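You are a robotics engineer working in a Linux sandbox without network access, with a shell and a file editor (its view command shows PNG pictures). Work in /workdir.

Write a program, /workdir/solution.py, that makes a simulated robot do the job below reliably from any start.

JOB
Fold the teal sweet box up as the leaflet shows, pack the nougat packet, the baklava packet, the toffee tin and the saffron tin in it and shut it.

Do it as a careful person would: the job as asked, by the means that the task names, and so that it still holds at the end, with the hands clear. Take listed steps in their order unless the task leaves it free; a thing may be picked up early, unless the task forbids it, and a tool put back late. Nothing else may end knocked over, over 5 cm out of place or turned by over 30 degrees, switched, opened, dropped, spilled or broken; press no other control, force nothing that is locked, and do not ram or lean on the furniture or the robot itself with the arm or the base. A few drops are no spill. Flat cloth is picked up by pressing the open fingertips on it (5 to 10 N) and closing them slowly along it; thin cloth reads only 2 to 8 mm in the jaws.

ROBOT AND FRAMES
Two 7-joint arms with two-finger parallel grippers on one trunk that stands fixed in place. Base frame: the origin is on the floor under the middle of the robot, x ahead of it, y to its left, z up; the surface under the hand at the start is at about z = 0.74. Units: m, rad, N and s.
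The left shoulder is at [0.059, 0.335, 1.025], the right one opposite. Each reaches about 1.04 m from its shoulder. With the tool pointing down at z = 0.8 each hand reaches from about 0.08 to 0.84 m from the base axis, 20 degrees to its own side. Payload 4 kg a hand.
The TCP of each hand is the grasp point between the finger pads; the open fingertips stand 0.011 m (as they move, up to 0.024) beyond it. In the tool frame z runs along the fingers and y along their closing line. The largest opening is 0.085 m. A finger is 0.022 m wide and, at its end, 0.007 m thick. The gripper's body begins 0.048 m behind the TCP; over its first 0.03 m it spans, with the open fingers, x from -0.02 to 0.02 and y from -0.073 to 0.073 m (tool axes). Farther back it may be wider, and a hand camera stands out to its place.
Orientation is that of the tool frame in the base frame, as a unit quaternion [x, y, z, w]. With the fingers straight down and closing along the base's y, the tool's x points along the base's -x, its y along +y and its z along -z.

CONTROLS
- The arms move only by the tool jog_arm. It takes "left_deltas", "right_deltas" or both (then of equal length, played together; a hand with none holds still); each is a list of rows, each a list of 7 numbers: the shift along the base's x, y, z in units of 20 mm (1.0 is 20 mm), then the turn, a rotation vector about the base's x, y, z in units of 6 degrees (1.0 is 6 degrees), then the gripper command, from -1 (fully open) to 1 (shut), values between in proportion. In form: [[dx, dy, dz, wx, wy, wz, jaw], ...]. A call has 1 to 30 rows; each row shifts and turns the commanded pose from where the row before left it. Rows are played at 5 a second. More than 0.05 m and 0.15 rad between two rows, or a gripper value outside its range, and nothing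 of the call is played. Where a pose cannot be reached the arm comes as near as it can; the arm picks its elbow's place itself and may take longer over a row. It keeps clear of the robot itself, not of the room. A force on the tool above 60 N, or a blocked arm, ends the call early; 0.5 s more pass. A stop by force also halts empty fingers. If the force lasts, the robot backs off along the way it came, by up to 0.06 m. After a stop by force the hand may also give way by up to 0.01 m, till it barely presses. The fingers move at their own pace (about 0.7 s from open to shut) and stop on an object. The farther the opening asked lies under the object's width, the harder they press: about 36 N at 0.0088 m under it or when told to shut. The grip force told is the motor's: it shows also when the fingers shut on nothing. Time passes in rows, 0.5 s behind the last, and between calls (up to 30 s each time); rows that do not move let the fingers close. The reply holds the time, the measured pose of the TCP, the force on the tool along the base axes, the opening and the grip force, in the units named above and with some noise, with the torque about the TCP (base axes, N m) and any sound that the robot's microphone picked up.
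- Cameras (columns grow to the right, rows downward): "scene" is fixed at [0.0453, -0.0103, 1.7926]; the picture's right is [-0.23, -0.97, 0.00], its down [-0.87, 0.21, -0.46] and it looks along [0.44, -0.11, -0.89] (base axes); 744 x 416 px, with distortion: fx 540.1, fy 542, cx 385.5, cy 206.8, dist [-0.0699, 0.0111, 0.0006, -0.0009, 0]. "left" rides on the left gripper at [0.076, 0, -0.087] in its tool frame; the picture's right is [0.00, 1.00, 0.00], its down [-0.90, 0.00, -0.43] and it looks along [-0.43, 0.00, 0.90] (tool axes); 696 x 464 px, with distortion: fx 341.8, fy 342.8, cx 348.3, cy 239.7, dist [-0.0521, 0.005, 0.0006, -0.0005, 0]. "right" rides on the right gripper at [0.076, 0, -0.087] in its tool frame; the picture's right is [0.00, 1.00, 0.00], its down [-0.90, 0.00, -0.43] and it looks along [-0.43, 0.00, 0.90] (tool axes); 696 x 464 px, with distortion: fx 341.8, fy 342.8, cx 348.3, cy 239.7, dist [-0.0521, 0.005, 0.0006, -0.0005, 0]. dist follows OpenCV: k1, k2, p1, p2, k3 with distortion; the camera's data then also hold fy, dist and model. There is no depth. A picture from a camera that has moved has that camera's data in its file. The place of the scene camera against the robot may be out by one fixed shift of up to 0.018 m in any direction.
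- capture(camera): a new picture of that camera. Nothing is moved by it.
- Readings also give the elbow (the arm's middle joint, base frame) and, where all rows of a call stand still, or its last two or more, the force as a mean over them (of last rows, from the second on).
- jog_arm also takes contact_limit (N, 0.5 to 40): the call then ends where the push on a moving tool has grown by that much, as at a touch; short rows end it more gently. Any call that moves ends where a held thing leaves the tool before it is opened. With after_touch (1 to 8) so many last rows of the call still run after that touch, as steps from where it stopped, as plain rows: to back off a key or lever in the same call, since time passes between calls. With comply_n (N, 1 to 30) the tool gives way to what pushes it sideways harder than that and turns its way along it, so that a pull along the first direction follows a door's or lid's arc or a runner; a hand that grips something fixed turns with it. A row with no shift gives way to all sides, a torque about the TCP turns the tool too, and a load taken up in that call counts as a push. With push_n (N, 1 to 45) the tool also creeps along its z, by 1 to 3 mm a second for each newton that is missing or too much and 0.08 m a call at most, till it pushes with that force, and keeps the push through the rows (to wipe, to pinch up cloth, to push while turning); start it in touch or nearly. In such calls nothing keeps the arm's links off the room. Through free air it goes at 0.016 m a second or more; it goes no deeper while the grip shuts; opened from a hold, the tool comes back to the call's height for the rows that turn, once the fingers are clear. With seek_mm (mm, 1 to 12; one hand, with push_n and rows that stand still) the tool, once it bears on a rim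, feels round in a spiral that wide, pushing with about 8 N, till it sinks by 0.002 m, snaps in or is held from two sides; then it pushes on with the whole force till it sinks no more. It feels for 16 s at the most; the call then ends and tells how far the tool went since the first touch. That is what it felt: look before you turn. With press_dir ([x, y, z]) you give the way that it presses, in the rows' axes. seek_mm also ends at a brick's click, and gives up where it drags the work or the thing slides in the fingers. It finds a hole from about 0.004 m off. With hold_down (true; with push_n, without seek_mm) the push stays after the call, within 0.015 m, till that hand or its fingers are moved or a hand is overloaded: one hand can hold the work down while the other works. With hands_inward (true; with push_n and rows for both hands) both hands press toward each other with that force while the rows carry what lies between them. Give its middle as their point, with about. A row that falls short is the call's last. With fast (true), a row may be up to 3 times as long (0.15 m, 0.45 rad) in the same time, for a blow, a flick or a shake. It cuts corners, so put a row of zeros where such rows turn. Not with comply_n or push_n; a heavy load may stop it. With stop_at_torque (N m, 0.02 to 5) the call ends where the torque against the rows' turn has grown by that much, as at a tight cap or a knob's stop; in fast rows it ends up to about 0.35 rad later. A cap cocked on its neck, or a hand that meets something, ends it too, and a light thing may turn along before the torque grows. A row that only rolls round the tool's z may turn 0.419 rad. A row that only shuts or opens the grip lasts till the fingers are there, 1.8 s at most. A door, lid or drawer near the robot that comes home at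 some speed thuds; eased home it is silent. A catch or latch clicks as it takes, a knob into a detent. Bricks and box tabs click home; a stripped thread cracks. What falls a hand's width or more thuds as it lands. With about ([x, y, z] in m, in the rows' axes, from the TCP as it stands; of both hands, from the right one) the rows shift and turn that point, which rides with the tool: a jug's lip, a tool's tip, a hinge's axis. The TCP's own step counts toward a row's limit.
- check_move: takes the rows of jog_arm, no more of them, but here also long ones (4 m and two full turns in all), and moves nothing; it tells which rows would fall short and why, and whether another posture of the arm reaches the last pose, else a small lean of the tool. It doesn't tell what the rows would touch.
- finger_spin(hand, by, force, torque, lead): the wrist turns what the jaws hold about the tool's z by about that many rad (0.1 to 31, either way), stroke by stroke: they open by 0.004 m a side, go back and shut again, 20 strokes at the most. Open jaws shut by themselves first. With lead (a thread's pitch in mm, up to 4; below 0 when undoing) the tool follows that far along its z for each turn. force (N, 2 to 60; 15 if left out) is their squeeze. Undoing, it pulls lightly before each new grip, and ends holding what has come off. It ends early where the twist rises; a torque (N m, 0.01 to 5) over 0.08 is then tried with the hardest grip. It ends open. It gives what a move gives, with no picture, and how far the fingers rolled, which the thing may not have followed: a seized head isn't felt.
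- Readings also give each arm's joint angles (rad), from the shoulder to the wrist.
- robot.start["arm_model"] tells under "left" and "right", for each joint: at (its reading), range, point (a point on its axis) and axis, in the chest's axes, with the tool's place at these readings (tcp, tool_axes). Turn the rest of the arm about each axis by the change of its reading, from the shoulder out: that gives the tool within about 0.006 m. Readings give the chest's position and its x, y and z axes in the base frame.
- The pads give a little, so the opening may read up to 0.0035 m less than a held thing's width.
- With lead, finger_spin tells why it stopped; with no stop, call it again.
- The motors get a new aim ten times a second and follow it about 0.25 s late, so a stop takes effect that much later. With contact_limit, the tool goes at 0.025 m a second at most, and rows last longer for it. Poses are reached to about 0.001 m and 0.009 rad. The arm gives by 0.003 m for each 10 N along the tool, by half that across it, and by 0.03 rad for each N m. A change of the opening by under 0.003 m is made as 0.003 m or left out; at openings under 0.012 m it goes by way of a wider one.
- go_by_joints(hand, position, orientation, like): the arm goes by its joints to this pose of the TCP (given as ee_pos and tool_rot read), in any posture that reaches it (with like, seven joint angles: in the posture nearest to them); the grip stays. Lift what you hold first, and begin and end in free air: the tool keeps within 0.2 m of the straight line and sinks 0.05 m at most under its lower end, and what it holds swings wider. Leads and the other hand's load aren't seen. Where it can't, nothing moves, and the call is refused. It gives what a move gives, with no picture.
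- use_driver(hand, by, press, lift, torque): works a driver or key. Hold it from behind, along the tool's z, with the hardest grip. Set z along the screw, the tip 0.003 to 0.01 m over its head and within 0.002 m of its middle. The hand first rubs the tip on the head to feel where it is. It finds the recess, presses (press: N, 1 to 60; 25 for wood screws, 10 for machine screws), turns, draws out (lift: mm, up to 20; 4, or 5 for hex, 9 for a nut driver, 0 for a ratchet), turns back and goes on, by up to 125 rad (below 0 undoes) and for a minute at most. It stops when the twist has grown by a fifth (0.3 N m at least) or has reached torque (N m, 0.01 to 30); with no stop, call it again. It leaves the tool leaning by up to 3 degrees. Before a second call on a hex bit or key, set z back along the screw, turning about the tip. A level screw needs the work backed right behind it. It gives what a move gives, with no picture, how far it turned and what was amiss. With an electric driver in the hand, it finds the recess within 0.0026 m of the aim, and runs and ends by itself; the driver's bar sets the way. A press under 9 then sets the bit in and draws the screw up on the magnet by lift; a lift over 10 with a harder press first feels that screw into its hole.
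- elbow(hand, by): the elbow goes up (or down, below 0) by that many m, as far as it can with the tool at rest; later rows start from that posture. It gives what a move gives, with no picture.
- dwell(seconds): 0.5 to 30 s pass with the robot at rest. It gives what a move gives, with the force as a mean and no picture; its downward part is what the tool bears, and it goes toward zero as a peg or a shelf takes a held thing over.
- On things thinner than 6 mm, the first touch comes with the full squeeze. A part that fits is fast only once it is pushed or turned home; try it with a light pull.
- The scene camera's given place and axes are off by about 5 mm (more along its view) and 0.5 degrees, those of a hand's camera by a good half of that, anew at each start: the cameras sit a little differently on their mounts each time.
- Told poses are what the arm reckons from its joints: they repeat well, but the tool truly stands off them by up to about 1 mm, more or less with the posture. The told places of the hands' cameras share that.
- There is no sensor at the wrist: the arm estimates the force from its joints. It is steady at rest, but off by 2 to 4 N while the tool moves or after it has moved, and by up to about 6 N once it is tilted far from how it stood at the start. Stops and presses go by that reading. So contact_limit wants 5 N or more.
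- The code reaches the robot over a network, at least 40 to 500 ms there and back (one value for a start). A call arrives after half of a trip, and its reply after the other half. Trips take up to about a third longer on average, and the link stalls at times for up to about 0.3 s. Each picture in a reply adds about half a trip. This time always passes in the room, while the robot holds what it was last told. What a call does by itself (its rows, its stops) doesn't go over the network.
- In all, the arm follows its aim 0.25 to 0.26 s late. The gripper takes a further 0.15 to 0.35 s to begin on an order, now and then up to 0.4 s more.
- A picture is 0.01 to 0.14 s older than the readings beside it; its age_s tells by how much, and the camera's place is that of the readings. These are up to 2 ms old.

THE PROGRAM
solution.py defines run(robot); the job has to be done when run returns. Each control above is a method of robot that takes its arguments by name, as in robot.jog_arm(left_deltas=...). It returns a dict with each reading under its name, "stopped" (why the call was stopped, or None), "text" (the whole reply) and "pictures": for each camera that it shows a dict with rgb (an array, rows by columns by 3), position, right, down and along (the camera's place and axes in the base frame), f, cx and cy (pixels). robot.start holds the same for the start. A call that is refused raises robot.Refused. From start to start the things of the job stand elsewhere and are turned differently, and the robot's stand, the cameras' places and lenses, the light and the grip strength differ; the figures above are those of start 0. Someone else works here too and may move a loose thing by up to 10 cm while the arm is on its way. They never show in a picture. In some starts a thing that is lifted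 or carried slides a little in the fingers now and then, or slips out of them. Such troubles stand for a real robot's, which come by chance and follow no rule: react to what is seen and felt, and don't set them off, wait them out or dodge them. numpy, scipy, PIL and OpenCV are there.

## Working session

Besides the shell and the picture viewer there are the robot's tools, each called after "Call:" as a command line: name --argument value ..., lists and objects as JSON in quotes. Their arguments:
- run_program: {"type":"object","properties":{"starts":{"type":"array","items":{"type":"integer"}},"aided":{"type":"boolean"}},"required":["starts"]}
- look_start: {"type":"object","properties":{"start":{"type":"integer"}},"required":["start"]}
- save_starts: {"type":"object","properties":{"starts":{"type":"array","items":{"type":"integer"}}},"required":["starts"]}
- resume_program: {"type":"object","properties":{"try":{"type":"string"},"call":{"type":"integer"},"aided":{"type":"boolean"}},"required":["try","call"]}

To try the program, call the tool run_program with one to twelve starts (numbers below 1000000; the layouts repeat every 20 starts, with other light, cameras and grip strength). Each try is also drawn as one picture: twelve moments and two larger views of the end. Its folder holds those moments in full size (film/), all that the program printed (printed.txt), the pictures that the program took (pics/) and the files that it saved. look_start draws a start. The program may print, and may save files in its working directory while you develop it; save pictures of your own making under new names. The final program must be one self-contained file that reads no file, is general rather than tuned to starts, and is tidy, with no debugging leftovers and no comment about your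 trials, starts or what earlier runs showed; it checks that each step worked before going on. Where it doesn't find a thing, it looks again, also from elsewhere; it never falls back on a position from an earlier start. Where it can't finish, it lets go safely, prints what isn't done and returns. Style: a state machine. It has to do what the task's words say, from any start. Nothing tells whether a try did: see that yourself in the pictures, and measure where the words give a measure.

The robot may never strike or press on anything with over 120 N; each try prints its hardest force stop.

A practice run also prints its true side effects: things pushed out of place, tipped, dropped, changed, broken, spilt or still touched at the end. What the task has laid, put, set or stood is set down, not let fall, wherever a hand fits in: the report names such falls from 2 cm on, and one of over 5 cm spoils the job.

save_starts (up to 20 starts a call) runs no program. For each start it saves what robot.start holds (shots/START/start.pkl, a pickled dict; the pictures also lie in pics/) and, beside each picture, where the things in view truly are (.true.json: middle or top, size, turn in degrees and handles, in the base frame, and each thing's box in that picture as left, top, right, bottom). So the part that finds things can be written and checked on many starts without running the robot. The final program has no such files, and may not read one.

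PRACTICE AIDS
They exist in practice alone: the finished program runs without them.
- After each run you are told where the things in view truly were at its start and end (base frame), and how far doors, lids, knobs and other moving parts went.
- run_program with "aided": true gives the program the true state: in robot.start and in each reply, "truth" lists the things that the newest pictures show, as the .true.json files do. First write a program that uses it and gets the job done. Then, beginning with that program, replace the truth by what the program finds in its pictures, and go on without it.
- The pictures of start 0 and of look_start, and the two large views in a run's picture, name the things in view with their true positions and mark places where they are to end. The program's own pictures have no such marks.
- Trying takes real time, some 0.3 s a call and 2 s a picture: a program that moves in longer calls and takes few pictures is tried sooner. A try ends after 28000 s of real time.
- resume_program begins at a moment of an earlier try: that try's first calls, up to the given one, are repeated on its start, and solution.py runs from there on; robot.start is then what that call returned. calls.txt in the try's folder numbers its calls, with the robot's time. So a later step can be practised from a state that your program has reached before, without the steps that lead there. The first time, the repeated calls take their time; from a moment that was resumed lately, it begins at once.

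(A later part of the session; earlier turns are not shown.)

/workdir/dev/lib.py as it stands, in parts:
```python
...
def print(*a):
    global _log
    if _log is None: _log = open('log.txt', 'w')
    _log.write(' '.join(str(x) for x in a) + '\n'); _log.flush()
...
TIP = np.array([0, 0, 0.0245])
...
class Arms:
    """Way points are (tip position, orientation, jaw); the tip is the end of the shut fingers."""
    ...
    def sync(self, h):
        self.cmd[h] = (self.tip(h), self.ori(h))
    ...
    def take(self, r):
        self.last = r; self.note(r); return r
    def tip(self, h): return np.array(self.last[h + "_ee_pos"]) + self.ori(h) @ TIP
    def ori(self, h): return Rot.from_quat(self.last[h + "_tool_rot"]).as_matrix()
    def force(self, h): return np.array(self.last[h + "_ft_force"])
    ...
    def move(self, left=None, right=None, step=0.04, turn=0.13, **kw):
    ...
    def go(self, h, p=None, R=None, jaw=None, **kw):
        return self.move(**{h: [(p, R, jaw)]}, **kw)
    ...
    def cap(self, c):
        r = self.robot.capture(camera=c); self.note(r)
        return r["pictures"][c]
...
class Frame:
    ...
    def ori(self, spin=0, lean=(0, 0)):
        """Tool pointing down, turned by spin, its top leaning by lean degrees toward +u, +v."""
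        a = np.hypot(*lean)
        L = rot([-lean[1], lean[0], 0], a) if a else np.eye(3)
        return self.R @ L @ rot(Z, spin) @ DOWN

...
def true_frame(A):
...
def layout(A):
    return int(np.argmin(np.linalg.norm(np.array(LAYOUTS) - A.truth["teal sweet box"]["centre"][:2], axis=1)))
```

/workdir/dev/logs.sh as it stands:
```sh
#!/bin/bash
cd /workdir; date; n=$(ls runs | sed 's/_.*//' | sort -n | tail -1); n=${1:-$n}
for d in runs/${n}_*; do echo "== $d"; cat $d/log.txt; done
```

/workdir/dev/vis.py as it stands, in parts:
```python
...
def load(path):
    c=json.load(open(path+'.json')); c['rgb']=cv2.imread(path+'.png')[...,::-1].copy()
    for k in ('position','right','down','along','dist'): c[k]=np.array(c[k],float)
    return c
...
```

```bash
/workdir/dev/logs.sh
```

```text
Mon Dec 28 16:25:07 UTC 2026
== runs/006_start0
0 [0.4927 -0.02704 0.744] -1.8017707893933839 16
above t8.2  |l [-89.3 114.9 163.6] F[0.3 -0.6 1.5] |r [0.9 -62.9 92.5] F[1.9 -1.4 -1.5] |  [0.3 0 1] 178.0 0
press t10.5  |l [-88.9 114.8 164.1] F[1 -0.5 1.3] |r [0.8 -62.5 44.8] F[-0.9 -0.1 -1.2] |  [0.3 0 1] 178.0 0
lean (0, 0)
side-1 above t11.7  |l [-93.9 115.2 69.1] F[0.3 -0.3 1.1] |  [0.3 0 1] 178.0 0
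side-1 touch t13.5  |l [-93.9 115.1 56.8] F[1.3 -0.6 1.7] |  [0.3 0 1] 178.0 0
side-1 edge t17.6  |l [-79.6 115 122.4] F[0.7 -0.6 0.8] |  [0.3 0 1] 178.0 0
side-1 25 t19.2  |l [-75.2 115.4 141.9] F[1.5 -0.1 0.4] |  [0.3 0 1] 178.0 0
side-1 top t20.8  |l [-62.3 115.3 160] F[1.5 0.8 1] |  [0.3 0 1] 178.0 0
side-1 released t22.3  |l [-95.7 115.9 124.6] F[2.1 -0.2 2.5] |  [0.3 0 1] 178.0 0
over t24.9  |l [-15.7 115.4 146.2] F[0.3 -0.3 0.9] |  [0.3 0 1] 178.0 0
off t25.9  |l [-34.4 115.2 150] F[0.7 -0.8 1.7] |r [0.5 -63.3 30] F[-0.8 0 -0.4] |  [0.3 0 1] 178.0 0
[0.4926 -0.02698 0.744] -1.7553006615520026
lean (0, 0)
side1 above t30.8  |l [215.5 114.9 70.5] F[1 -0.3 1.6] |  [0.4 -0 1] 178.0 0
side1 touch t32.7  |l [215.4 115.1 59.4] F[-0.2 1.1 4.1] |  [0.4 -0 1] 178.0 0
side1 edge t36.7  |l [201.2 114.5 124.4] F[1.8 1.3 1.1] |  [0.4 -0 1] 178.0 0
side1 25 t38.3  |l [196.8 114.5 144.4] F[0 0.8 -0.2] |  [0.4 -0 1] 178.0 0
side1 top t40.0  |l [183.9 114.8 162.8] F[2.2 -0.4 -0.2] |  [0.4 -0 1] 178.0 0
side1 released t41.6  |l [216.1 115.3 127.8] F[0.7 0.9 0.9] |  [0.4 -0 1] 178.0 0
over t44.3  |l [136.5 114.7 149.4] F[2.6 0.4 1.2] |  [0.4 -0 1] 178.0 0
off t45.3  |l [155.9 114.7 148.8] F[1.1 -1.2 -0.1] |r [0.7 -63.5 30] F[0.3 -1 -3.4] |  [0.4 -0 1] 178.0 0
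[0.4927 -0.02704 0.744] -1.7870080348178385
ear11 down t50.2  |l [193.6 215.2 73.4] F[-0.2 -1.1 -0.6] |  [0.3 0 1] 178.0 0
  ear t52.0  |l [125.1 187.9 74.6] F[0.9 0.2 0.6] |  [0.3 0 1] 178.0 0
  ear t53.5  |l [124.7 145.4 73.7] F[0.6 0.7 2] |  [0.3 0 1] 178.0 0
  ear t54.4  |l [133.9 138.8 73.8] F[0.7 1.1 1.5] |  [0.3 0 1] 178.0 0
  ear off t55.6  |l [123 138.8 155.5] F[1.3 0.2 0.7] |  [0.3 0 1] 178.0 0
ear-11 down t57.9  |l [-72.4 214.9 74] F[2 0.3 0.1] |  [0.3 0 1] 178.0 0
  ear t59.7  |l [-3.2 187.9 74] F[0.9 0.8 -0.6] |  [0.3 0 1] 178.0 0
  ear t61.1  |l [-3.2 145.3 74.5] F[1.5 -0.6 1.8] |  [0.3 0 1] 178.0 0
  ear t62.0  |l [-11.8 139.1 74] F[2.2 -0.9 0.5] |  [0.3 0 1] 178.0 0
  ear off t63.3  |l [-1 139 154.9] F[1.9 0.8 0.3] |  [0.3 0 1] 178.0 0
[0.4926 -0.02698 0.744] -1.7553006615520026
front above t65.4  |l [61.2 290.5 70.5] F[2.2 -1 0.8] |  [0.4 -0 1] 178.0 0
front touch t67.2  |l [61.2 290.3 57.9] F[1.2 -0.6 1.5] |  [0.4 -0 1] 178.0 0
front edge t71.4  |l [61.3 279.9 123.3] F[2.9 1.2 0.1] |  [0.4 -0 1] 178.0 0
front 25 t73.2  |l [61.6 274.8 144.6] F[0.7 -0.1 0.5] |  [0.4 -0 1] 178.0 0
front top t75.0  |l [61.6 252.5 169.2] F[1.5 0.3 0.2] |  [0.4 -0 1] 178.0 0
front released t76.6  |l [61.9 291.7 125] F[1 -0.4 1.6] |  [0.4 -0 1] 178.0 0
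raise t78.2  |l [61.3 275.6 75.3] F[1.4 -1.5 1] |  [0.4 -0 1] 178.0 0
raise t79.5  |l [60.7 257.9 88] F[2.3 0.2 0.7] |  [0.4 -0 1] 178.0 0
raise t80.7  |l [60.9 235.5 100.3] F[1.9 -2.8 0.2] |  [0.4 -0 1] 178.0 0
raise t81.9  |l [61.3 210.9 107.1] F[1.7 -1.3 0.8] |  [0.4 -0 1] 178.0 0
raise t83.0  |l [61.3 194.1 106.7] F[1.4 -1.7 0.2] |  [0.4 -0 1] 178.0 0
raise t83.8  |l [61.2 185.1 106.9] F[4.2 -0.5 1.2] |  [0.4 -0 1] 178.0 0
free t85.0  |l [60.9 266 120] F[1.5 -0.1 0.8] |r [0.6 -62.7 29.8] F[0.3 0.1 -2.6] |  [0.4 -0 1] 178.0 0
== runs/006_start7
7 [0.6564 0.04409 0.744] -0.6182674790754236 17
above t7.8  |l [-106.8 143.4 162.6] F[-1.4 0.7 0.2] |r [-38.9 -111.9 100.9] F[-0.5 -0.5 1] |  [-0.4 -0.1 1] 179.0 0
press t9.9  |l [-106.5 143.5 162.6] F[-1.2 0.8 -0.2] |r [-39.3 -112.2 53.4] F[-0.2 -0.7 1.2] |  [-0.4 -0.1 1] 179.0 0
lean (0, 0)
side-1 above t11.1  |l [-111.1 142.8 67.6] F[0.1 -0.7 0.1] |  [-0.4 -0.1 1] 179.0 0
side-1 touch t12.9  |l [-111.1 142.2 56.4] F[-1.6 -1.2 0.2] |  [-0.4 -0.1 1] 179.0 0
side-1 edge t16.8  |l [-97.4 142.5 119.5] F[-1.1 -0.6 -0.5] |  [-0.4 -0.1 1] 179.0 0
side-1 25 t18.4  |l [-92.9 143.2 139] F[-0.6 -0.5 1] |  [-0.4 -0.1 1] 179.0 0
side-1 top t20.0  |l [-79.7 143.5 157.8] F[-0.6 -1.3 0] |  [-0.4 -0.1 1] 179.0 0
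side-1 released t21.4  |l [-112.3 143.2 121.4] F[0 0 0.6] |  [-0.4 -0.1 1] 179.0 0
over t23.9  |l [-32.8 142.7 143.6] F[0.2 -0.2 0.2] |  [-0.4 -0.1 1] 179.0 0
off t24.9  |l [-52.2 143.2 147.8] F[-0.5 -1.4 -0.1] |r [-38.3 -112 38.9] F[-0.1 -0.2 -0.1] |  [-0.4 -0.1 1] 179.0 0
[0.6565 0.04402 0.744] -0.6392929021034102
lean (-18, 0)
side1 above t28.2  |l [198 143.3 69.2] F[-0.1 -0.7 -0.1] |  [-0.5 -0 1] 179.0 0
side1 touch t29.9  |l [198.7 143.3 57.7] F[0.7 -1.2 0.4] |  [-0.5 -0 1] 179.0 0
side1 edge t33.9  |l [184.5 143.5 121.2] F[-0.3 -0.1 1.2] |  [-0.5 -0 1] 179.0 0
side1 25 t35.5  |l [180.2 143 140.5] F[0.7 -0.2 -1.1] |  [-0.5 -0 1] 179.0 0
side1 top t37.0  |l [166.9 143.4 159.3] F[0 -0.8 0] |  [-0.5 -0 1] 179.0 0
side1 released t38.6  |l [199.6 143.1 123.9] F[-0.7 0.2 0.3] |  [-0.5 -0 1] 179.0 0
over t41.2  |l [119.1 143.4 145.8] F[-1.1 0.2 0.1] |  [-0.5 -0 1] 179.0 0
off t42.2  |l [138.2 143.1 146.3] F[-0.2 0.3 -1.4] |r [-38.2 -112.3 38.6] F[-0.2 0.4 0] |  [-0.5 -0 1] 179.0 0
[0.6564 0.04401 0.744] -0.6060420522749876
ear11 down t46.6  |l [163.3 239.6 148.6] F[0.3 0.3 1] |  [-0.4 -0 1] 179.0 0
  ear t48.6  |l [94.8 212.6 149.7] F[0.1 -0.3 0.6] |  [-0.4 -0 1] 179.0 0
  ear t50.0  |l [95.8 170.1 149.8] F[-0.3 -0.8 0.2] |  [-0.4 -0 1] 179.0 0
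  ear t50.8  |l [103.3 163.6 149] F[-0.8 -0.4 -1.7] |  [-0.4 -0 1] 179.0 0
  ear off t51.9  |l [92.4 163.5 230.8] F[-0.4 -0.7 -0.3] |  [-0.4 -0 1] 179.0 0
ear-11 down t54.1  |l [-102.3 239.4 148.9] F[-0.6 -0.5 0.9] |  [-0.4 -0 1] 179.0 0
  ear t55.9  |l [-32.7 212.7 148.5] F[-1.2 -1.1 0.6] |  [-0.4 -0 1] 179.0 0
  ear t57.2  |l [-33.1 169.7 148.8] F[-0.6 -0.1 1.1] |  [-0.4 -0 1] 179.0 0
  ear t58.0  |l [-41.7 163.9 149.8] F[-0.9 0.1 1.1] |  [-0.4 -0 1] 179.0 0
  ear off t59.2  |l [-31.4 163.5 230.8] F[-0.7 -1.6 -0.3] |  [-0.4 -0 1] 179.0 0
[0.6565 0.04402 0.744] -0.6106340294106574
front above t61.1  |l [31.7 315.2 146.1] F[-1.1 -0.8 0.3] |  [-0.5 -0 1] 179.0 0
front touch t62.9  |l [31.1 315.1 132.9] F[0 -0.8 0.6] |  [-0.5 -0 1] 179.0 0
front edge t71.3  |l [31.2 303.5 273.2] F[0 -0.8 -0.7] |  [-0.5 -0 1] 179.0 0
front 25 t73.0  |l [31.4 299.1 295] F[-0.8 -0.8 -0.2] |  [-0.5 -0 1] 179.0 0
front top t74.6  |l [31.5 277.7 319.9] F[-0.1 -0.5 1.1] |  [-0.5 -0 1] 179.0 0
front released t76.2  |l [31.5 316.5 277.2] F[-0.3 0.7 1.2] |  [-0.5 -0 1] 179.0 0
raise t78.9  |l [31.1 300.3 150.2] F[0.3 0 -0.3] |  [-0.5 -0 1] 179.0 0
raise t80.1  |l [31.1 281.9 164.9] F[0.1 -0.6 0.9] |  [-0.5 -0 1] 179.0 0
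raise t81.4  |l [31.3 260.1 175.8] F[-0.5 0.2 0.6] |  [-0.5 -0 1] 179.0 0
raise t82.6  |l [30.8 235.2 182.3] F[0.5 1 1.2] |  [-0.5 -0 1] 179.0 0
raise t83.6  |l [31.6 218.5 182.5] F[0.8 1 0.1] |  [-0.5 -0 1] 179.0 0
raise t84.4  |l [31 208.4 181.9] F[0.8 0.8 0.2] |  [-0.5 -0 1] 179.0 0
free t85.5  |l [31.6 290.3 195.3] F[0.4 -0.3 2.2] |r [-38.6 -112 38.7] F[-0.7 0.4 0.9] |  [-0.5 -0 1] 179.0 0
```

```bash
cd /workdir/dev; echo ------; cat lib.py; echo ------; cat st.py; echo ------; cat e5.py; cat mk.sh logs.sh
```

```text
------
import time
import numpy as np
import cv2
from scipy.spatial.transform import Rotation as Rot
np.set_printoptions(precision=4, suppress=True, linewidth=200, formatter={'float_kind': lambda x: f'{x:.4g}'})
_log = None
def print(*a):
    global _log
    if _log is None: _log = open('log.txt', 'w')
    _log.write(' '.join(str(x) for x in a) + '\n'); _log.flush()
HANDS = ("left", "right")
def unit(v):
    v = np.asarray(v, float); return v / np.linalg.norm(v)
def rot(axis, deg):
    return Rot.from_rotvec(unit(axis) * np.radians(deg)).as_matrix()
X, Y, Z = np.eye(3)
DOWN = np.diag([-1.0, 1.0, -1.0])
TIP = np.array([0, 0, 0.0245])
def jaw_of(gap):
    return float(np.clip(1 - 2 * gap / 0.085, -1, 1))

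class Arms:
    """Way points are (tip position, orientation, jaw); the tip is the end of the shut fingers."""
    def __init__(self, robot):
        self.robot = robot
        self.last = robot.start
        self.jaw = {h: (1.0 if robot.start[h + "_finger_gap"] < 0.003 else jaw_of(robot.start[h + "_finger_gap"])) for h in HANDS}
        self.cmd = {}
        for h in HANDS: self.sync(h)
        self.truth = {}
        self.note(robot.start)
    def sync(self, h):
        self.cmd[h] = (self.tip(h), self.ori(h))
    def note(self, r):
        self.live = {t["name"] for t in r.get("truth", []) or []}
        for t in r.get("truth", []) or []:
            self.truth[t["name"]] = t
    def take(self, r):
        self.last = r; self.note(r); return r
    def tip(self, h): return np.array(self.last[h + "_ee_pos"]) + self.ori(h) @ TIP
    def ori(self, h): return Rot.from_quat(self.last[h + "_tool_rot"]).as_matrix()
    def force(self, h): return np.array(self.last[h + "_ft_force"])
    def gap(self, h): return self.last[h + "_finger_gap"]
    def move(self, left=None, right=None, step=0.04, turn=0.13, **kw):
        ways = {h: w for h, w in (("left", left), ("right", right)) if w}
        poses = {h: [(*self.cmd[h], self.jaw[h])] for h in ways}
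        for i in range(max(len(w) for w in ways.values())):
            legs, n = {}, 1
            for h, way in ways.items():
                p, R, j = poses[h][-1]
                w = tuple(way[i] if i < len(way) else ()) + (None,) * 3
                q = p if w[0] is None else np.asarray(w[0], float)
                S = R if w[1] is None else w[1]
                rv = Rot.from_matrix(S @ R.T).as_rotvec()
                legs[h] = (p, R, q - p, rv, j if w[2] is None else w[2])
                n = max(n, int(np.ceil(max(np.linalg.norm(q - p) / step, np.linalg.norm(rv) / turn) - 1e-6)))
            for h, (p, R, d, rv, j) in legs.items():
                poses[h] += [(p + d * k / n, Rot.from_rotvec(rv * k / n).as_matrix() @ R, j) for k in range(1, n + 1)]
        total = len(next(iter(poses.values()))) - 1
        for i in range(0, total, 30):
            args = {}
            for h, ps in poses.items():
                ps = ps[i:i + 31]
                args[h + "_deltas"] = [[float(x) for x in (*((b[0] - b[1] @ TIP - a[0] + a[1] @ TIP) / 0.02), *(np.degrees(Rot.from_matrix(b[1] @ a[1].T).as_rotvec()) / 6), b[2])] for a, b in zip(ps, ps[1:])]
                self.cmd[h] = ps[-1][:2]; self.jaw[h] = ps[-1][2]
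            r = self.take(self.robot.jog_arm(**args, **kw))
            extra = r["text"].split("chest axes")[-1].split("\n", 1)[1:]
            extra = [e for e in "".join(extra).split("\n") if e and not e.startswith("stop")]
            if extra: print("   NOTE", " / ".join(extra)[:400])
            if r["stopped"]:
                for h in ways: self.sync(h)
                break
        return r
    def go(self, h, p=None, R=None, jaw=None, **kw):
        return self.move(**{h: [(p, R, jaw)]}, **kw)
    def path(self, h, way, **kw):
        return self.move(**{h: way}, **kw)
    def by(self, h, d, **kw):
        return self.go(h, self.cmd[h][0] + np.asarray(d, float), **kw)
    def hold(self, h, n=20, rows=6):
        r = self.take(self.robot.jog_arm(**{h + "_deltas": [[0, 0, 0, 0, 0, 0, self.jaw[h]]] * rows}, push_n=n, press_dir=[0, 0, -1], hold_down=True))
        self.sync(h)
    def cap(self, c):
        r = self.robot.capture(camera=c); self.note(r)
        return r["pictures"][c]
    def angles(self):
        short = lambda k: "".join(w[0] for w in k.replace("teal sweet box ", "").split())
        return " ".join(f"{short(k)}={v['now']:.0f}" + ("" if k in self.live else "?") for k, v in self.truth.items() if "now" in v and abs(v["now"]) > 0.6)
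    def show(self, tag="", B=None, hands=HANDS):
        r = self.last
        f = (lambda p: np.round(B.inv(p) * 1000, 1)) if B else (lambda p: p)
        b = self.truth.get("teal sweet box", {})
        print(f"{tag} t{r.get('clock')}", "STOP " + r["stopped"][8:60] if r.get("stopped") else "", *[f"|{h[0]} {f(self.tip(h))} F{self.force(h)}" + (f" g{self.gap(h)*1000:.1f}" if self.jaw[h] < 1 or self.gap(h) > 0.001 else "") for h in hands], "|", self.angles(), f(b["centre"]) if b else "", b.get("yaw"), b.get("tilt"))

class Frame:
    def __init__(self, xy, yaw, z=0.744):
        self.o = np.array([xy[0], xy[1], z]); self.R = rot(Z, yaw); self.yaw = yaw
    def __call__(self, u, v=None, w=None):
        p = np.asarray(u, float) if v is None else np.array([u, v, w])
        return self.o + self.R @ p / 1000
    def inv(self, p): return self.R.T @ (np.asarray(p) - self.o)
    def ori(self, spin=0, lean=(0, 0)):
        """Tool pointing down, turned by spin, its top leaning by lean degrees toward +u, +v."""
        a = np.hypot(*lean)
        L = rot([-lean[1], lean[0], 0], a) if a else np.eye(3)
        return self.R @ L @ rot(Z, spin) @ DOWN

PIV = {"": (0, 0), "inner wall": (0, 170), "wall top": (0, 143.1), "front wall": (0, 115.8), "lid": (0, -226.2), "back wall": (0, -116), "lid flap": (0, -332.1),
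       "left lid wing": (110.5, -229.5), "right lid wing": (-110.5, -229.5), "left front ear": (120.5, 117.3), "right front ear": (-120.5, 117.3),
       "left side": (120.9, 0), "right side": (-120.9, 0), "left back ear": (120.3, -115.5), "right back ear": (-120.3, -115.5)}
def true_frame(A):
    a, b = [], []
    for k, uv in PIV.items():
        t = A.truth.get(("teal sweet box " + k).strip())
        if t and t["name"] in A.live and abs(t["centre"][2] - 0.7455) < 0.0012:
            a.append(np.array(uv) / 1000); b.append(t["centre"][:2])
    a, b = np.array(a), np.array(b)
    if len(a) < 3:
        t = A.truth["teal sweet box"]; return Frame(t["centre"], (t["yaw"] % 360) - 180)
    ac, bc = a - a.mean(0), b - b.mean(0)
    th = np.arctan2((ac[:, 0] * bc[:, 1] - ac[:, 1] * bc[:, 0]).sum(), (ac * bc).sum())
    R = rot(Z, np.degrees(th))[:2, :2]
    return Frame(b.mean(0) - R @ a.mean(0), np.degrees(th))
LAYOUTS = [(0.493,-0.027),(0.609,-0.049),(0.506,0.046),(0.461,0.033),(0.447,0.043),(0.649,0.129),(0.462,0.139),(0.656,0.044),(0.565,-0.034),(0.493,0.194),(0.586,0.065),(0.561,0.018),(0.604,-0.018),(0.633,0.126),(0.601,0.048),(0.534,0.099),(0.589,0.002),(0.498,-0.003),(0.506,0.13),(0.559,-0.014)]
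def layout(A):
    return int(np.argmin(np.linalg.norm(np.array(LAYOUTS) - A.truth["teal sweet box"]["centre"][:2], axis=1)))
------

def sind(a): return np.sin(np.radians(a))
def cosd(a): return np.cos(np.radians(a))
SHOULDER = {"left": np.array([0.059, 0.335, 1.025]), "right": np.array([0.059, -0.335, 1.025])}
def stretch(h, p, R):
    return np.linalg.norm(p - 0.334 * R[:, 2] - SHOULDER[h])
def lean_for(B, h, uvw, spin, lean=(0, 0), most=0.705):
    """Least extra lean toward the robot that brings the point into reach."""
    for a in range(0, 40):
        if stretch(h, B(uvw), B.ori(spin, (lean[0] - a, lean[1]))) < most: break
    return (lean[0] - a, lean[1])

def edge_lift(A, B, h, hinge, out, L, spin, lean, pre=10, top=55, tag=""):
    """hinge: (u, v) on the crease, out: unit direction to the free edge."""
    out = np.array([*out, 0.0]); H = np.array([*hinge, 0.0])
    R = B.ori(spin, lean)
    tilt = np.dot(lean, out[:2])
    half = 7 * cosd(tilt) + 3 * max(0, -np.tan(np.radians(tilt)))
    rise = 7 * abs(sind(tilt))
    def arc(a, push, z0): return B(H + out * (L * cosd(a) + half - push) + Z * (z0 + L * sind(a)))
    A.path(h, [(arc(0, -4, 75), R, 1), (arc(0, -4, rise + 5), R)]); A.show(tag + " above", B, [h])
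    A.by(h, [0, 0, -0.012], step=0.002, contact_limit=6); A.show(tag + " touch", B, [h])
    z0 = B.inv(A.tip(h))[2] * 1000
    A.go(h, arc(0, pre, z0), step=0.004); A.show(tag + " edge", B, [h])
    A.path(h, [(arc(a, pre, z0),) for a in np.linspace(0, 25, 6)[1:]]); A.show(tag + " 25", B, [h])
    A.path(h, [(arc(a, pre * min(1, (100 - a) / 60), z0),) for a in np.linspace(25, top, 6)[1:]]); A.show(tag + " top", B, [h])
    A.path(h, [(arc(0, -6, z0 + L * sind(top)),), (arc(0, -5, z0 + 3),)], step=0.02); A.show(tag + " released", B, [h])
    return arc, half, z0

def fold_side(A, B, s):
    h, V = "left", 30
    lean = lean_for(B, h, (s * 155, V, 0), 270)
    print("lean", lean)
    arc, half, z0 = edge_lift(A, B, h, (s * 96.5, V), (s, 0), 47, 270, lean, tag=f"side{s}")
    R = B.ori(270, lean)
    A.path(h, [(B(s * 146, V, z0 + 8),), (B(s * 136, V, z0 + 19),), (B(s * 118, V, z0 + 27),), (B(s * 100, V, z0 + 28),), (B(s * 76, V, z0 + 25),)], step=0.012); A.show("over", B, [h])
    A.path(h, [(B(s * 95, V, 60),), (B(s * 95, V, 85),)]); A.show("off", B)

def fold_ear(A, B, h, s, e, spin):
    """s: side (+1 far), e: end (+1 front)."""
    lean = lean_for(B, h, (s * 135, e * 130, 8), spin)
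    R = B.ori(spin, lean)
    c = 106 if e > 0 else 99
    pts = [(c + 27, 130), (c, 133), (c - 25, 124), (c - 42, 103), (60, 78), (64, 60), (73, 54)]
    A.path(h, [(B(s * pts[0][0], e * pts[0][1], 85), R, 1), (B(s * pts[0][0], e * pts[0][1], 9),)]); A.show(f"ear{s}{e} down", B, [h])
    for grp in (pts[1:4], pts[4:6], pts[6:]):
        A.path(h, [(B(s * u, e * v, 9),) for u, v in grp], step=0.015); A.show("  ear", B, [h])
    A.path(h, [(B(s * 66, e * 54, 30),), (B(s * 62, e * 54, 90),)]); A.show("  ear off", B, [h])

def bite_pose(B, vo, zo, lean, g, spin=180, u=0):
    d = 57.1 - np.sqrt(57.1 ** 2 - (g / 2 - 4.9) ** 2)
    v = vo - g / 2 * cosd(lean) - d * sind(lean); z = zo + g / 2 * sind(lean) - d * cosd(lean)
    return (B(u, v, z), B.ori(spin, (0, lean)), jaw_of(g / 1000))
------

def run(robot):
    A = Arms(robot)
    k = layout(A)
    A.move(left=[(A.tip("left") + [0, 0.1, 0], None, 1)], right=[(A.tip("right") + [0, -0.1, 0], None, 1)])
    A.cap("scene")
    B = true_frame(A); print(k, B.o, B.yaw, len(A.truth))
    RR = B.ori(90, (-8, -30))
    A.move(left=[(B(-60, 150, 200), B.ori(135)), (B(-150, 30, 100), B.ori(270))], right=[(B(0, -60, 120), RR), (B(0, -20, 11), RR)]); A.show("above", B)
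    A.hold("right", 40, 8); A.show("press", B)
    fold_side(A, B, -1)
    B = true_frame(A); print(B.o, B.yaw)
    A.path("left", [(B(0, 70, 95),)])
    fold_side(A, B, 1)
    B = true_frame(A); print(B.o, B.yaw)
    A.go("left", B(100, 120, 90), B.ori(180, (-10, 0)))
    fold_ear(A, B, "left", 1, 1, 180)
    fold_ear(A, B, "left", -1, 1, 180)
    B = true_frame(A); print(B.o, B.yaw)
    h = "left"
    arc, half, z0 = edge_lift(A, B, h, (0, 143), (0, 1), 51, 180, (0, 0), pre=7, top=65, tag="front")
    for v, z, lean in ((190, 10, 10), (172, 24, 25), (150, 36, 35), (125, 42, 35), (108, 42, 35), (99, 42, 35)):
        A.go(h, B(0, v, z), B.ori(180, (0, lean)), step=0.012); A.show("raise", B, [h])
    A.go(h, B(0, 180, 55)); A.show("free", B)
    A.cap("right"); A.cap("left"); A.cap("scene")
#!/bin/bash
cd /workdir/dev; cat lib.py "$@" > /workdir/solution.py
#!/bin/bash
cd /workdir; date; n=$(ls runs | sed 's/_.*//' | sort -n | tail -1); n=${1:-$n}
for d in runs/${n}_*; do echo "== $d"; cat $d/log.txt; done
```

View /workdir/start0/pics/000_scene.png

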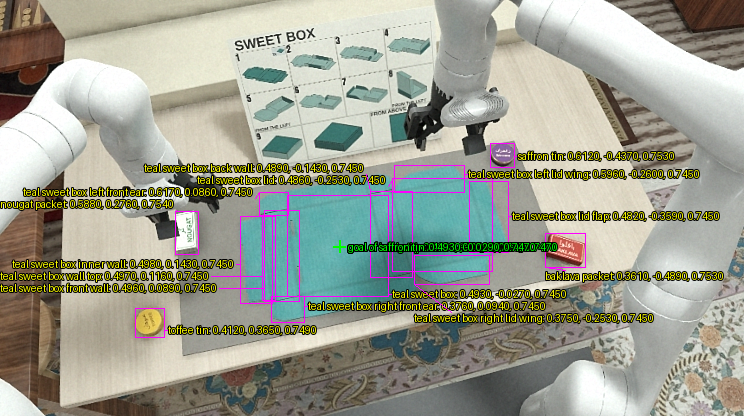

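```bash
cd /workdir; head -c 2500 runs/006_start0/log.txt; echo; head -c 2500 runs/006_start0/calls.txt; ls runs/006_start0; cat runs/006_start0/printed.txt | head -20
```

```text
0 [0.4927 -0.02704 0.744] -1.8017707893933839 16
above t8.2  |l [-89.3 114.9 163.6] F[0.3 -0.6 1.5] |r [0.9 -62.9 92.5] F[1.9 -1.4 -1.5] |  [0.3 0 1] 178.0 0
press t10.5  |l [-88.9 114.8 164.1] F[1 -0.5 1.3] |r [0.8 -62.5 44.8] F[-0.9 -0.1 -1.2] |  [0.3 0 1] 178.0 0
lean (0, 0)
side-1 above t11.7  |l [-93.9 115.2 69.1] F[0.3 -0.3 1.1] |  [0.3 0 1] 178.0 0
side-1 touch t13.5  |l [-93.9 115.1 56.8] F[1.3 -0.6 1.7] |  [0.3 0 1] 178.0 0
side-1 edge t17.6  |l [-79.6 115 122.4] F[0.7 -0.6 0.8] |  [0.3 0 1] 178.0 0
side-1 25 t19.2  |l [-75.2 115.4 141.9] F[1.5 -0.1 0.4] |  [0.3 0 1] 178.0 0
side-1 top t20.8  |l [-62.3 115.3 160] F[1.5 0.8 1] |  [0.3 0 1] 178.0 0
side-1 released t22.3  |l [-95.7 115.9 124.6] F[2.1 -0.2 2.5] |  [0.3 0 1] 178.0 0
over t24.9  |l [-15.7 115.4 146.2] F[0.3 -0.3 0.9] |  [0.3 0 1] 178.0 0
off t25.9  |l [-34.4 115.2 150] F[0.7 -0.8 1.7] |r [0.5 -63.3 30] F[-0.8 0 -0.4] |  [0.3 0 1] 178.0 0
[0.4926 -0.02698 0.744] -1.7553006615520026
lean (0, 0)
side1 above t30.8  |l [215.5 114.9 70.5] F[1 -0.3 1.6] |  [0.4 -0 1] 178.0 0
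side1 touch t32.7  |l [215.4 115.1 59.4] F[-0.2 1.1 4.1] |  [0.4 -0 1] 178.0 0
side1 edge t36.7  |l [201.2 114.5 124.4] F[1.8 1.3 1.1] |  [0.4 -0 1] 178.0 0
side1 25 t38.3  |l [196.8 114.5 144.4] F[0 0.8 -0.2] |  [0.4 -0 1] 178.0 0
side1 top t40.0  |l [183.9 114.8 162.8] F[2.2 -0.4 -0.2] |  [0.4 -0 1] 178.0 0
side1 released t41.6  |l [216.1 115.3 127.8] F[0.7 0.9 0.9] |  [0.4 -0 1] 178.0 0
over t44.3  |l [136.5 114.7 149.4] F[2.6 0.4 1.2] |  [0.4 -0 1] 178.0 0
off t45.3  |l [155.9 114.7 148.8] F[1.1 -1.2 -0.1] |r [0.7 -63.5 30] F[0.3 -1 -3.4] |  [0.4 -0 1] 178.0 0
[0.4927 -0.02704 0.744] -1.7870080348178385
ear11 down t50.2  |l [193.6 215.2 73.4] F[-0.2 -1.1 -0.6] |  [0.3 0 1] 178.0 0
  ear t52.0  |l [125.1 187.9 74.6] F[0.9 0.2 0.6] |  [0.3 0 1] 178.0 0
  ear t53.5  |l [124.7 145.4 73.7] F[0.6 0.7 2] |  [0.3 0 1] 178.0 0
  ear t54.4  |l [133.9 138.8 73.8] F[0.7 1.1 1.5] |  [0.3 0 1] 178.0 0
  ear off t55.6  |l [123 138.8 155.5] F[1.3 0.2 0.7] |  [0.3 0 1] 178.0 0
ear-11 down t57.9  |l [-72.4 214.9 74] F[2 0.3 0.1] |  [0.3 0 1] 178.0 0
  ear t59.7  |l [-3.2 187.9 74] F[0.9 0.8 -0.6] |  [0.3 0 1] 178.0 0
  ear t61.1  |l [-3.2 145.3 74.5] F[1.5 -0.6 1.8] |  [0.3 0 1] 178.0 0
  ear t62.0  |l [-11.8 139.1 74] F[2.2 -0.9 0.5] |  [0.3 0 1] 178.0 0
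  ear off t63.3  |l [-1 139 154.9] F[1.9 0.8 0.3] |  [0.3 0 1] 178.0 0
[0.4926 -0.02698 0.744] -1.7553006615520026
front above t65.4  |l [61.2 290.5 70.5] F[2.2 -1 0.8] |  [0.4 -0 1] 1
1 1.7 s jog_arm
2 1.9 s capture
3 6.2 s jog_arm
4 8.2 s jog_arm
5 10.5 s jog_arm
6 11.7 s jog_arm
7 13.5 s jog_arm
8 17.6 s jog_arm
9 19.2 s jog_arm
10 20.8 s jog_arm
11 22.3 s jog_arm
12 24.9 s jog_arm
13 25.9 s jog_arm
14 27.9 s jog_arm
15 30.8 s jog_arm
16 32.7 s jog_arm
17 36.7 s jog_arm
18 38.3 s jog_arm
19 40.0 s jog_arm
20 41.6 s jog_arm
21 44.3 s jog_arm
22 45.3 s jog_arm
23 48.5 s jog_arm
24 50.2 s jog_arm
25 52.0 s jog_arm
26 53.5 s jog_arm
27 54.4 s jog_arm
28 55.6 s jog_arm
29 57.9 s jog_arm
30 59.7 s jog_arm
31 61.1 s jog_arm
32 62.0 s jog_arm
33 63.3 s jog_arm
34 65.4 s jog_arm
35 67.2 s jog_arm
36 71.4 s jog_arm
37 73.2 s jog_arm
38 75.0 s jog_arm
39 76.6 s jog_arm
40 78.2 s jog_arm
41 79.5 s jog_arm
42 80.7 s jog_arm
43 81.9 s jog_arm
44 83.0 s jog_arm
45 83.8 s jog_arm
46 85.0 s jog_arm
47 85.2 s capture
48 85.4 s capture
49 85.6 s capture
calls.txt
film
film.png
log.txt
pics
printed.txt
solution.py
```

```bash
cd /workdir/dev; python3 - <<'E'
s=open('lib.py').read()
old=s[s.index("    def move(self, left"):s.index("    def go(self, h, p=None")]
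new='''    def move(self, left=None, right=None, step=0.04, turn=0.13, check=False, **kw):
        ways = {h: w for h, w in (("left", left), ("right", right)) if w}
        poses = {h: [(*self.cmd[h], self.jaw[h])] for h in ways}
        for i in range(max(len(w) for w in ways.values())):
            legs, n = {}, 1
            for h, way in ways.items():
                p, R, j = poses[h][-1]
                w = tuple(way[i] if i < len(way) else ()) + (None,) * 3
                q = p if w[0] is None else np.asarray(w[0], float)
                S = R if w[1] is None else w[1]
                rv = Rot.from_matrix(S @ R.T).as_rotvec()
                legs[h] = (p, R, q - p, rv, j if w[2] is None else w[2])
                n = max(n, int(np.ceil(max((np.linalg.norm(q - p) + 0.0245 * np.linalg.norm(rv)) / step, np.linalg.norm(rv) / turn) - 1e-6)))
            for h, (p, R, d, rv, j) in legs.items():
                poses[h] += [(p + d * k / n, Rot.from_rotvec(rv * k / n).as_matrix() @ R, j) for k in range(1, n + 1)]
        total = len(next(iter(poses.values()))) - 1
        for i in range(0, total, 30):
            args = {}
            for h, ps in poses.items():
                ps = ps[i:i + 31]
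                args[h + "_deltas"] = [[float(x) for x in (*((b[0] - b[1] @ TIP - a[0] + a[1] @ TIP) / 0.02), *(np.degrees(Rot.from_matrix(b[1] @ a[1].T).as_rotvec()) / 6), b[2])] for a, b in zip(ps, ps[1:])]
                if not check: self.cmd[h] = ps[-1][:2]; self.jaw[h] = ps[-1][2]
            if check:
                r = self.robot.check_move(**args); print("CHECK", {k: v for k, v in r.items() if k != "pictures"}); return r
            r = self.take(self.robot.jog_arm(**args, **kw))
            extra = [e for e in r["text"].split("\\n") if e and not e.startswith(("clock", "left_", "right_", "chest", "stop"))]
            if extra: print("   NOTE", " / ".join(extra)[:500])
            if r["stopped"]:
                for h in ways: self.sync(h)
                break
            off = {h: np.linalg.norm(self.tip(h) - self.cmd[h][0]) for h in ways}
            if any(off[h] > 0.012 + 0.0008 * np.linalg.norm(self.force(h)) for h in ways):
                print("SHORT", off, r["text"])
                raise Short()
        return r
'''
s=s.replace(old,new).replace("class Arms:","class Short(Exception): pass\nclass Arms:")
open('lib.py','w').write(s)
E
cat > e6.py <<'E'

def run(robot):
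    A = Arms(robot)
    k = layout(A)
    A.move(left=[(A.tip("left") + [0, 0.1, 0], None, 1)], right=[(A.tip("right") + [0, -0.1, 0], None, 1)])
    print(A.last["text"]); print(A.last.keys())
    A.cap("scene")
    B = true_frame(A); print(k, B.o, B.yaw, len(A.truth))
    RR = B.ori(90, (-8, -30))
    way = dict(left=[(B(-60, 150, 200), B.ori(135)), (B(-150, 30, 100), B.ori(270))], right=[(B(0, -60, 120), RR), (B(0, -20, 11), RR)])
    A.move(check=True, **way)
    A.move(check=True, left=way["left"])
    A.move(check=True, right=way["right"])
    try:
        A.move(**way)
    except Short:
        pass
    A.cap("scene")
E
./mk.sh st.py e6.py; python3 -c "
import pickle;d=pickle.load(open('/workdir/shots/0/start.pkl','rb'));import pprint;pprint.pprint(d['arm_model'],width=200)"
```

```text
{'left': {'at': [-0.16301, 0.48817, -0.66759, 1.51495, 0.31398, 1.24407, 2.59094],
          'axis': [[0.0, 0.0, -1.0], [-0.1623, 0.9867, 0.0], [0.4628, 0.0761, 0.8832], [0.412, 0.8637, -0.2904], [0.8095, -0.4932, -0.3186], [0.5211, 0.8535, 0.0025], [0.0034, 0.0008, -1.0]],
          'point': [[0.06, 0.33, -0.1284], [0.0591, 0.3353, 0.0], [0.1555, 0.3576, 0.1858], [0.2502, 0.3681, 0.3735], [0.4163, 0.2598, 0.3089], [0.502, 0.2074, 0.2752], [0.5024, 0.2074, 0.1077]],
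          'range': [[-3.05433, 3.05433], [-2.19911, 2.19911], [-3.05433, 3.05433], [0.03491, 2.53073], [-3.05433, 3.05433], [-2.04204, 2.04204], [-3.05433, 3.05433]],
          'slides': [False, False, False, False, False, False, False],
          'tcp': [0.5029, 0.2075, -0.0343],
          'tool_axes': [[-1.0, -0.0026, -0.0034], [-0.0026, 1.0, 0.0008], [0.0034, 0.0008, -1.0]]},
 'right': {'at': [-0.47962, 0.54786, -1.18944, 1.38422, 0.50859, 1.53746, 2.46755],
           'axis': [[0.0, 0.0, 1.0], [0.4614, 0.8872, 0.0], [-0.4621, 0.2403, -0.8537], [-0.5312, 0.6958, 0.4834], [-0.7835, -0.6205, 0.0322], [-0.6209, 0.7838, -0.0038], [-0.0033, 0.0023, 1.0]],
           'point': [[0.06, -0.33, -0.1284],
                     [0.0575, -0.3348, 0.0],
                     [0.1518, -0.391, 0.1796],
                     [0.2456, -0.4371, 0.3623],
                     [0.4055, -0.3033, 0.3586],
                     [0.4884, -0.2375, 0.3552],
                     [0.4889, -0.2377, 0.1878]],
           'range': [[-3.05433, 3.05433], [-2.19911, 2.19911], [-3.05433, 3.05433], [0.03491, 2.53073], [-3.05433, 3.05433], [-2.04204, 2.04204], [-3.05433, 3.05433]],
           'slides': [False, False, False, False, False, False, False],
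           'tcp': [0.4893, -0.238, 0.0457],
           'tool_axes': [[-1.0, 0.0041, -0.0033], [0.0041, 1.0, -0.0023], [0.0033, -0.0023, -1.0]]}}
```

Call:
run_program --starts '[0]' --aided true

```text
start 0: the program ran to its end; ended at 7 s after 7 calls; force stops 0; side effects: none; picture: runs/007_start0/film.png
truly, at the start (base frame, m): teal sweet box middle [0.493, -0.027, 0.745], turned 178.0 degrees; nougat packet middle [0.588, 0.276, 0.754], turned -2.0 degrees; teal sweet box inside top [0.493, -0.029, 0.747], turned 178.0 degrees; baklava packet middle [0.361, -0.489, 0.753], turned -121.0 degrees; toffee tin middle [0.412, 0.365, 0.749], turned 15.0 degrees; saffron tin middle [0.612, -0.437, 0.753], turned -107.0 degrees; teal sweet box inner wall middle [0.498, 0.143, 0.745], turned to 0.0 degrees (shut 90.0, open 0.0); teal sweet box wall top middle [0.497, 0.116, 0.745], turned to -0.0 degrees (shut 90.0, open 0.0); teal sweet box front wall middle [0.496, 0.089, 0.745], turned to -0.0 degrees (shut 90.0, open 0.0); teal sweet box left front ear middle [0.617, 0.086, 0.745], turned to -0.0 degrees (shut 90.0, open 0.0); teal sweet box right front ear middle [0.376, 0.094, 0.745], turned to -0.0 degrees (shut 90.0, open 0.0); teal sweet box lid middle [0.486, -0.253, 0.745], turned to 0.0 degrees (shut 90.0, open 0.0); teal sweet box back wall middle [0.489, -0.143, 0.745], turned to -0.0 degrees (shut 90.0, open 0.0); teal sweet box left lid wing middle [0.596, -0.26, 0.745], turned to 0.0 degrees (shut 90.0, open 0.0); teal sweet box right lid wing middle [0.375, -0.253, 0.745], turned to 0.0 degrees (shut 90.0, open 0.0); teal sweet box lid flap middle [0.482, -0.359, 0.745], turned to 0.0 degrees (shut 90.0, open 0.0)
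truly, at the end (base frame, m): teal sweet box middle [0.493, -0.027, 0.745], turned 178.0 degrees; nougat packet middle [0.588, 0.276, 0.754], turned -2.0 degrees; teal sweet box inside top [0.493, -0.029, 0.747], turned 178.0 degrees; baklava packet middle [0.361, -0.489, 0.753], turned -121.0 degrees; toffee tin middle [0.412, 0.365, 0.749], turned 15.0 degrees; saffron tin middle [0.612, -0.437, 0.753], turned -107.0 degrees; teal sweet box back wall middle [0.489, -0.143, 0.745], turned to -0.0 degrees (shut 90.0, open 0.0); grey work mat middle [0.491, -0.087, 0.742], turned -92.0 degrees; teal sweet box right back ear middle [0.369, -0.139, 0.745], turned to 0.0 degrees (shut 90.0, open 0.0); teal sweet box left back ear middle [0.609, -0.146, 0.745], turned to 0.0 degrees (shut 90.0, open 0.0); teal sweet box lid middle [0.486, -0.253, 0.745], turned to 0.0 degrees (shut 90.0, open 0.0); teal sweet box right side middle [0.372, -0.023, 0.745], turned to 0.0 degrees (shut 90.0, open 0.0); teal sweet box left side middle [0.613, -0.031, 0.745], turned to 0.0 degrees (shut 90.0, open 0.0); teal sweet box inner wall middle [0.498, 0.143, 0.745], turned to 0.0 degrees (shut 90.0, open 0.0); teal sweet box wall top middle [0.497, 0.116, 0.745], turned to -0.0 degrees (shut 90.0, open 0.0); teal sweet box right lid wing middle [0.375, -0.253, 0.745], turned to 0.0 degrees (shut 90.0, open 0.0)
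truly, parts that move: teal sweet box inner wall turns from 90 (shut) to 0 (open) degrees: 0 at the start, 0 to 0 on the way, 0 at the end; teal sweet box wall top turns from 90 (shut) to 0 (open) degrees: -0 at the start, -0 to -0 on the way, -0 at the end; teal sweet box front wall turns from 90 (shut) to 0 (open) degrees: -0 at the start, -0 to -0 on the way, -0 at the end; teal sweet box left front ear turns from 90 (shut) to 0 (open) degrees: -0 at the start, -0 to -0 on the way, -0 at the end; teal sweet box right front ear turns from 90 (shut) to 0 (open) degrees: -0 at the start, -0 to -0 on the way, -0 at the end; teal sweet box lid turns from 90 (shut) to 0 (open) degrees: 0 at the start, 0 to 0 on the way, 0 at the end; teal sweet box back wall turns from 90 (shut) to 0 (open) degrees: -0 at the start, -0 to -0 on the way, -0 at the end; teal sweet box left lid wing turns from 90 (shut) to 0 (open) degrees: 0 at the start, 0 to 0 on the way, 0 at the end
```

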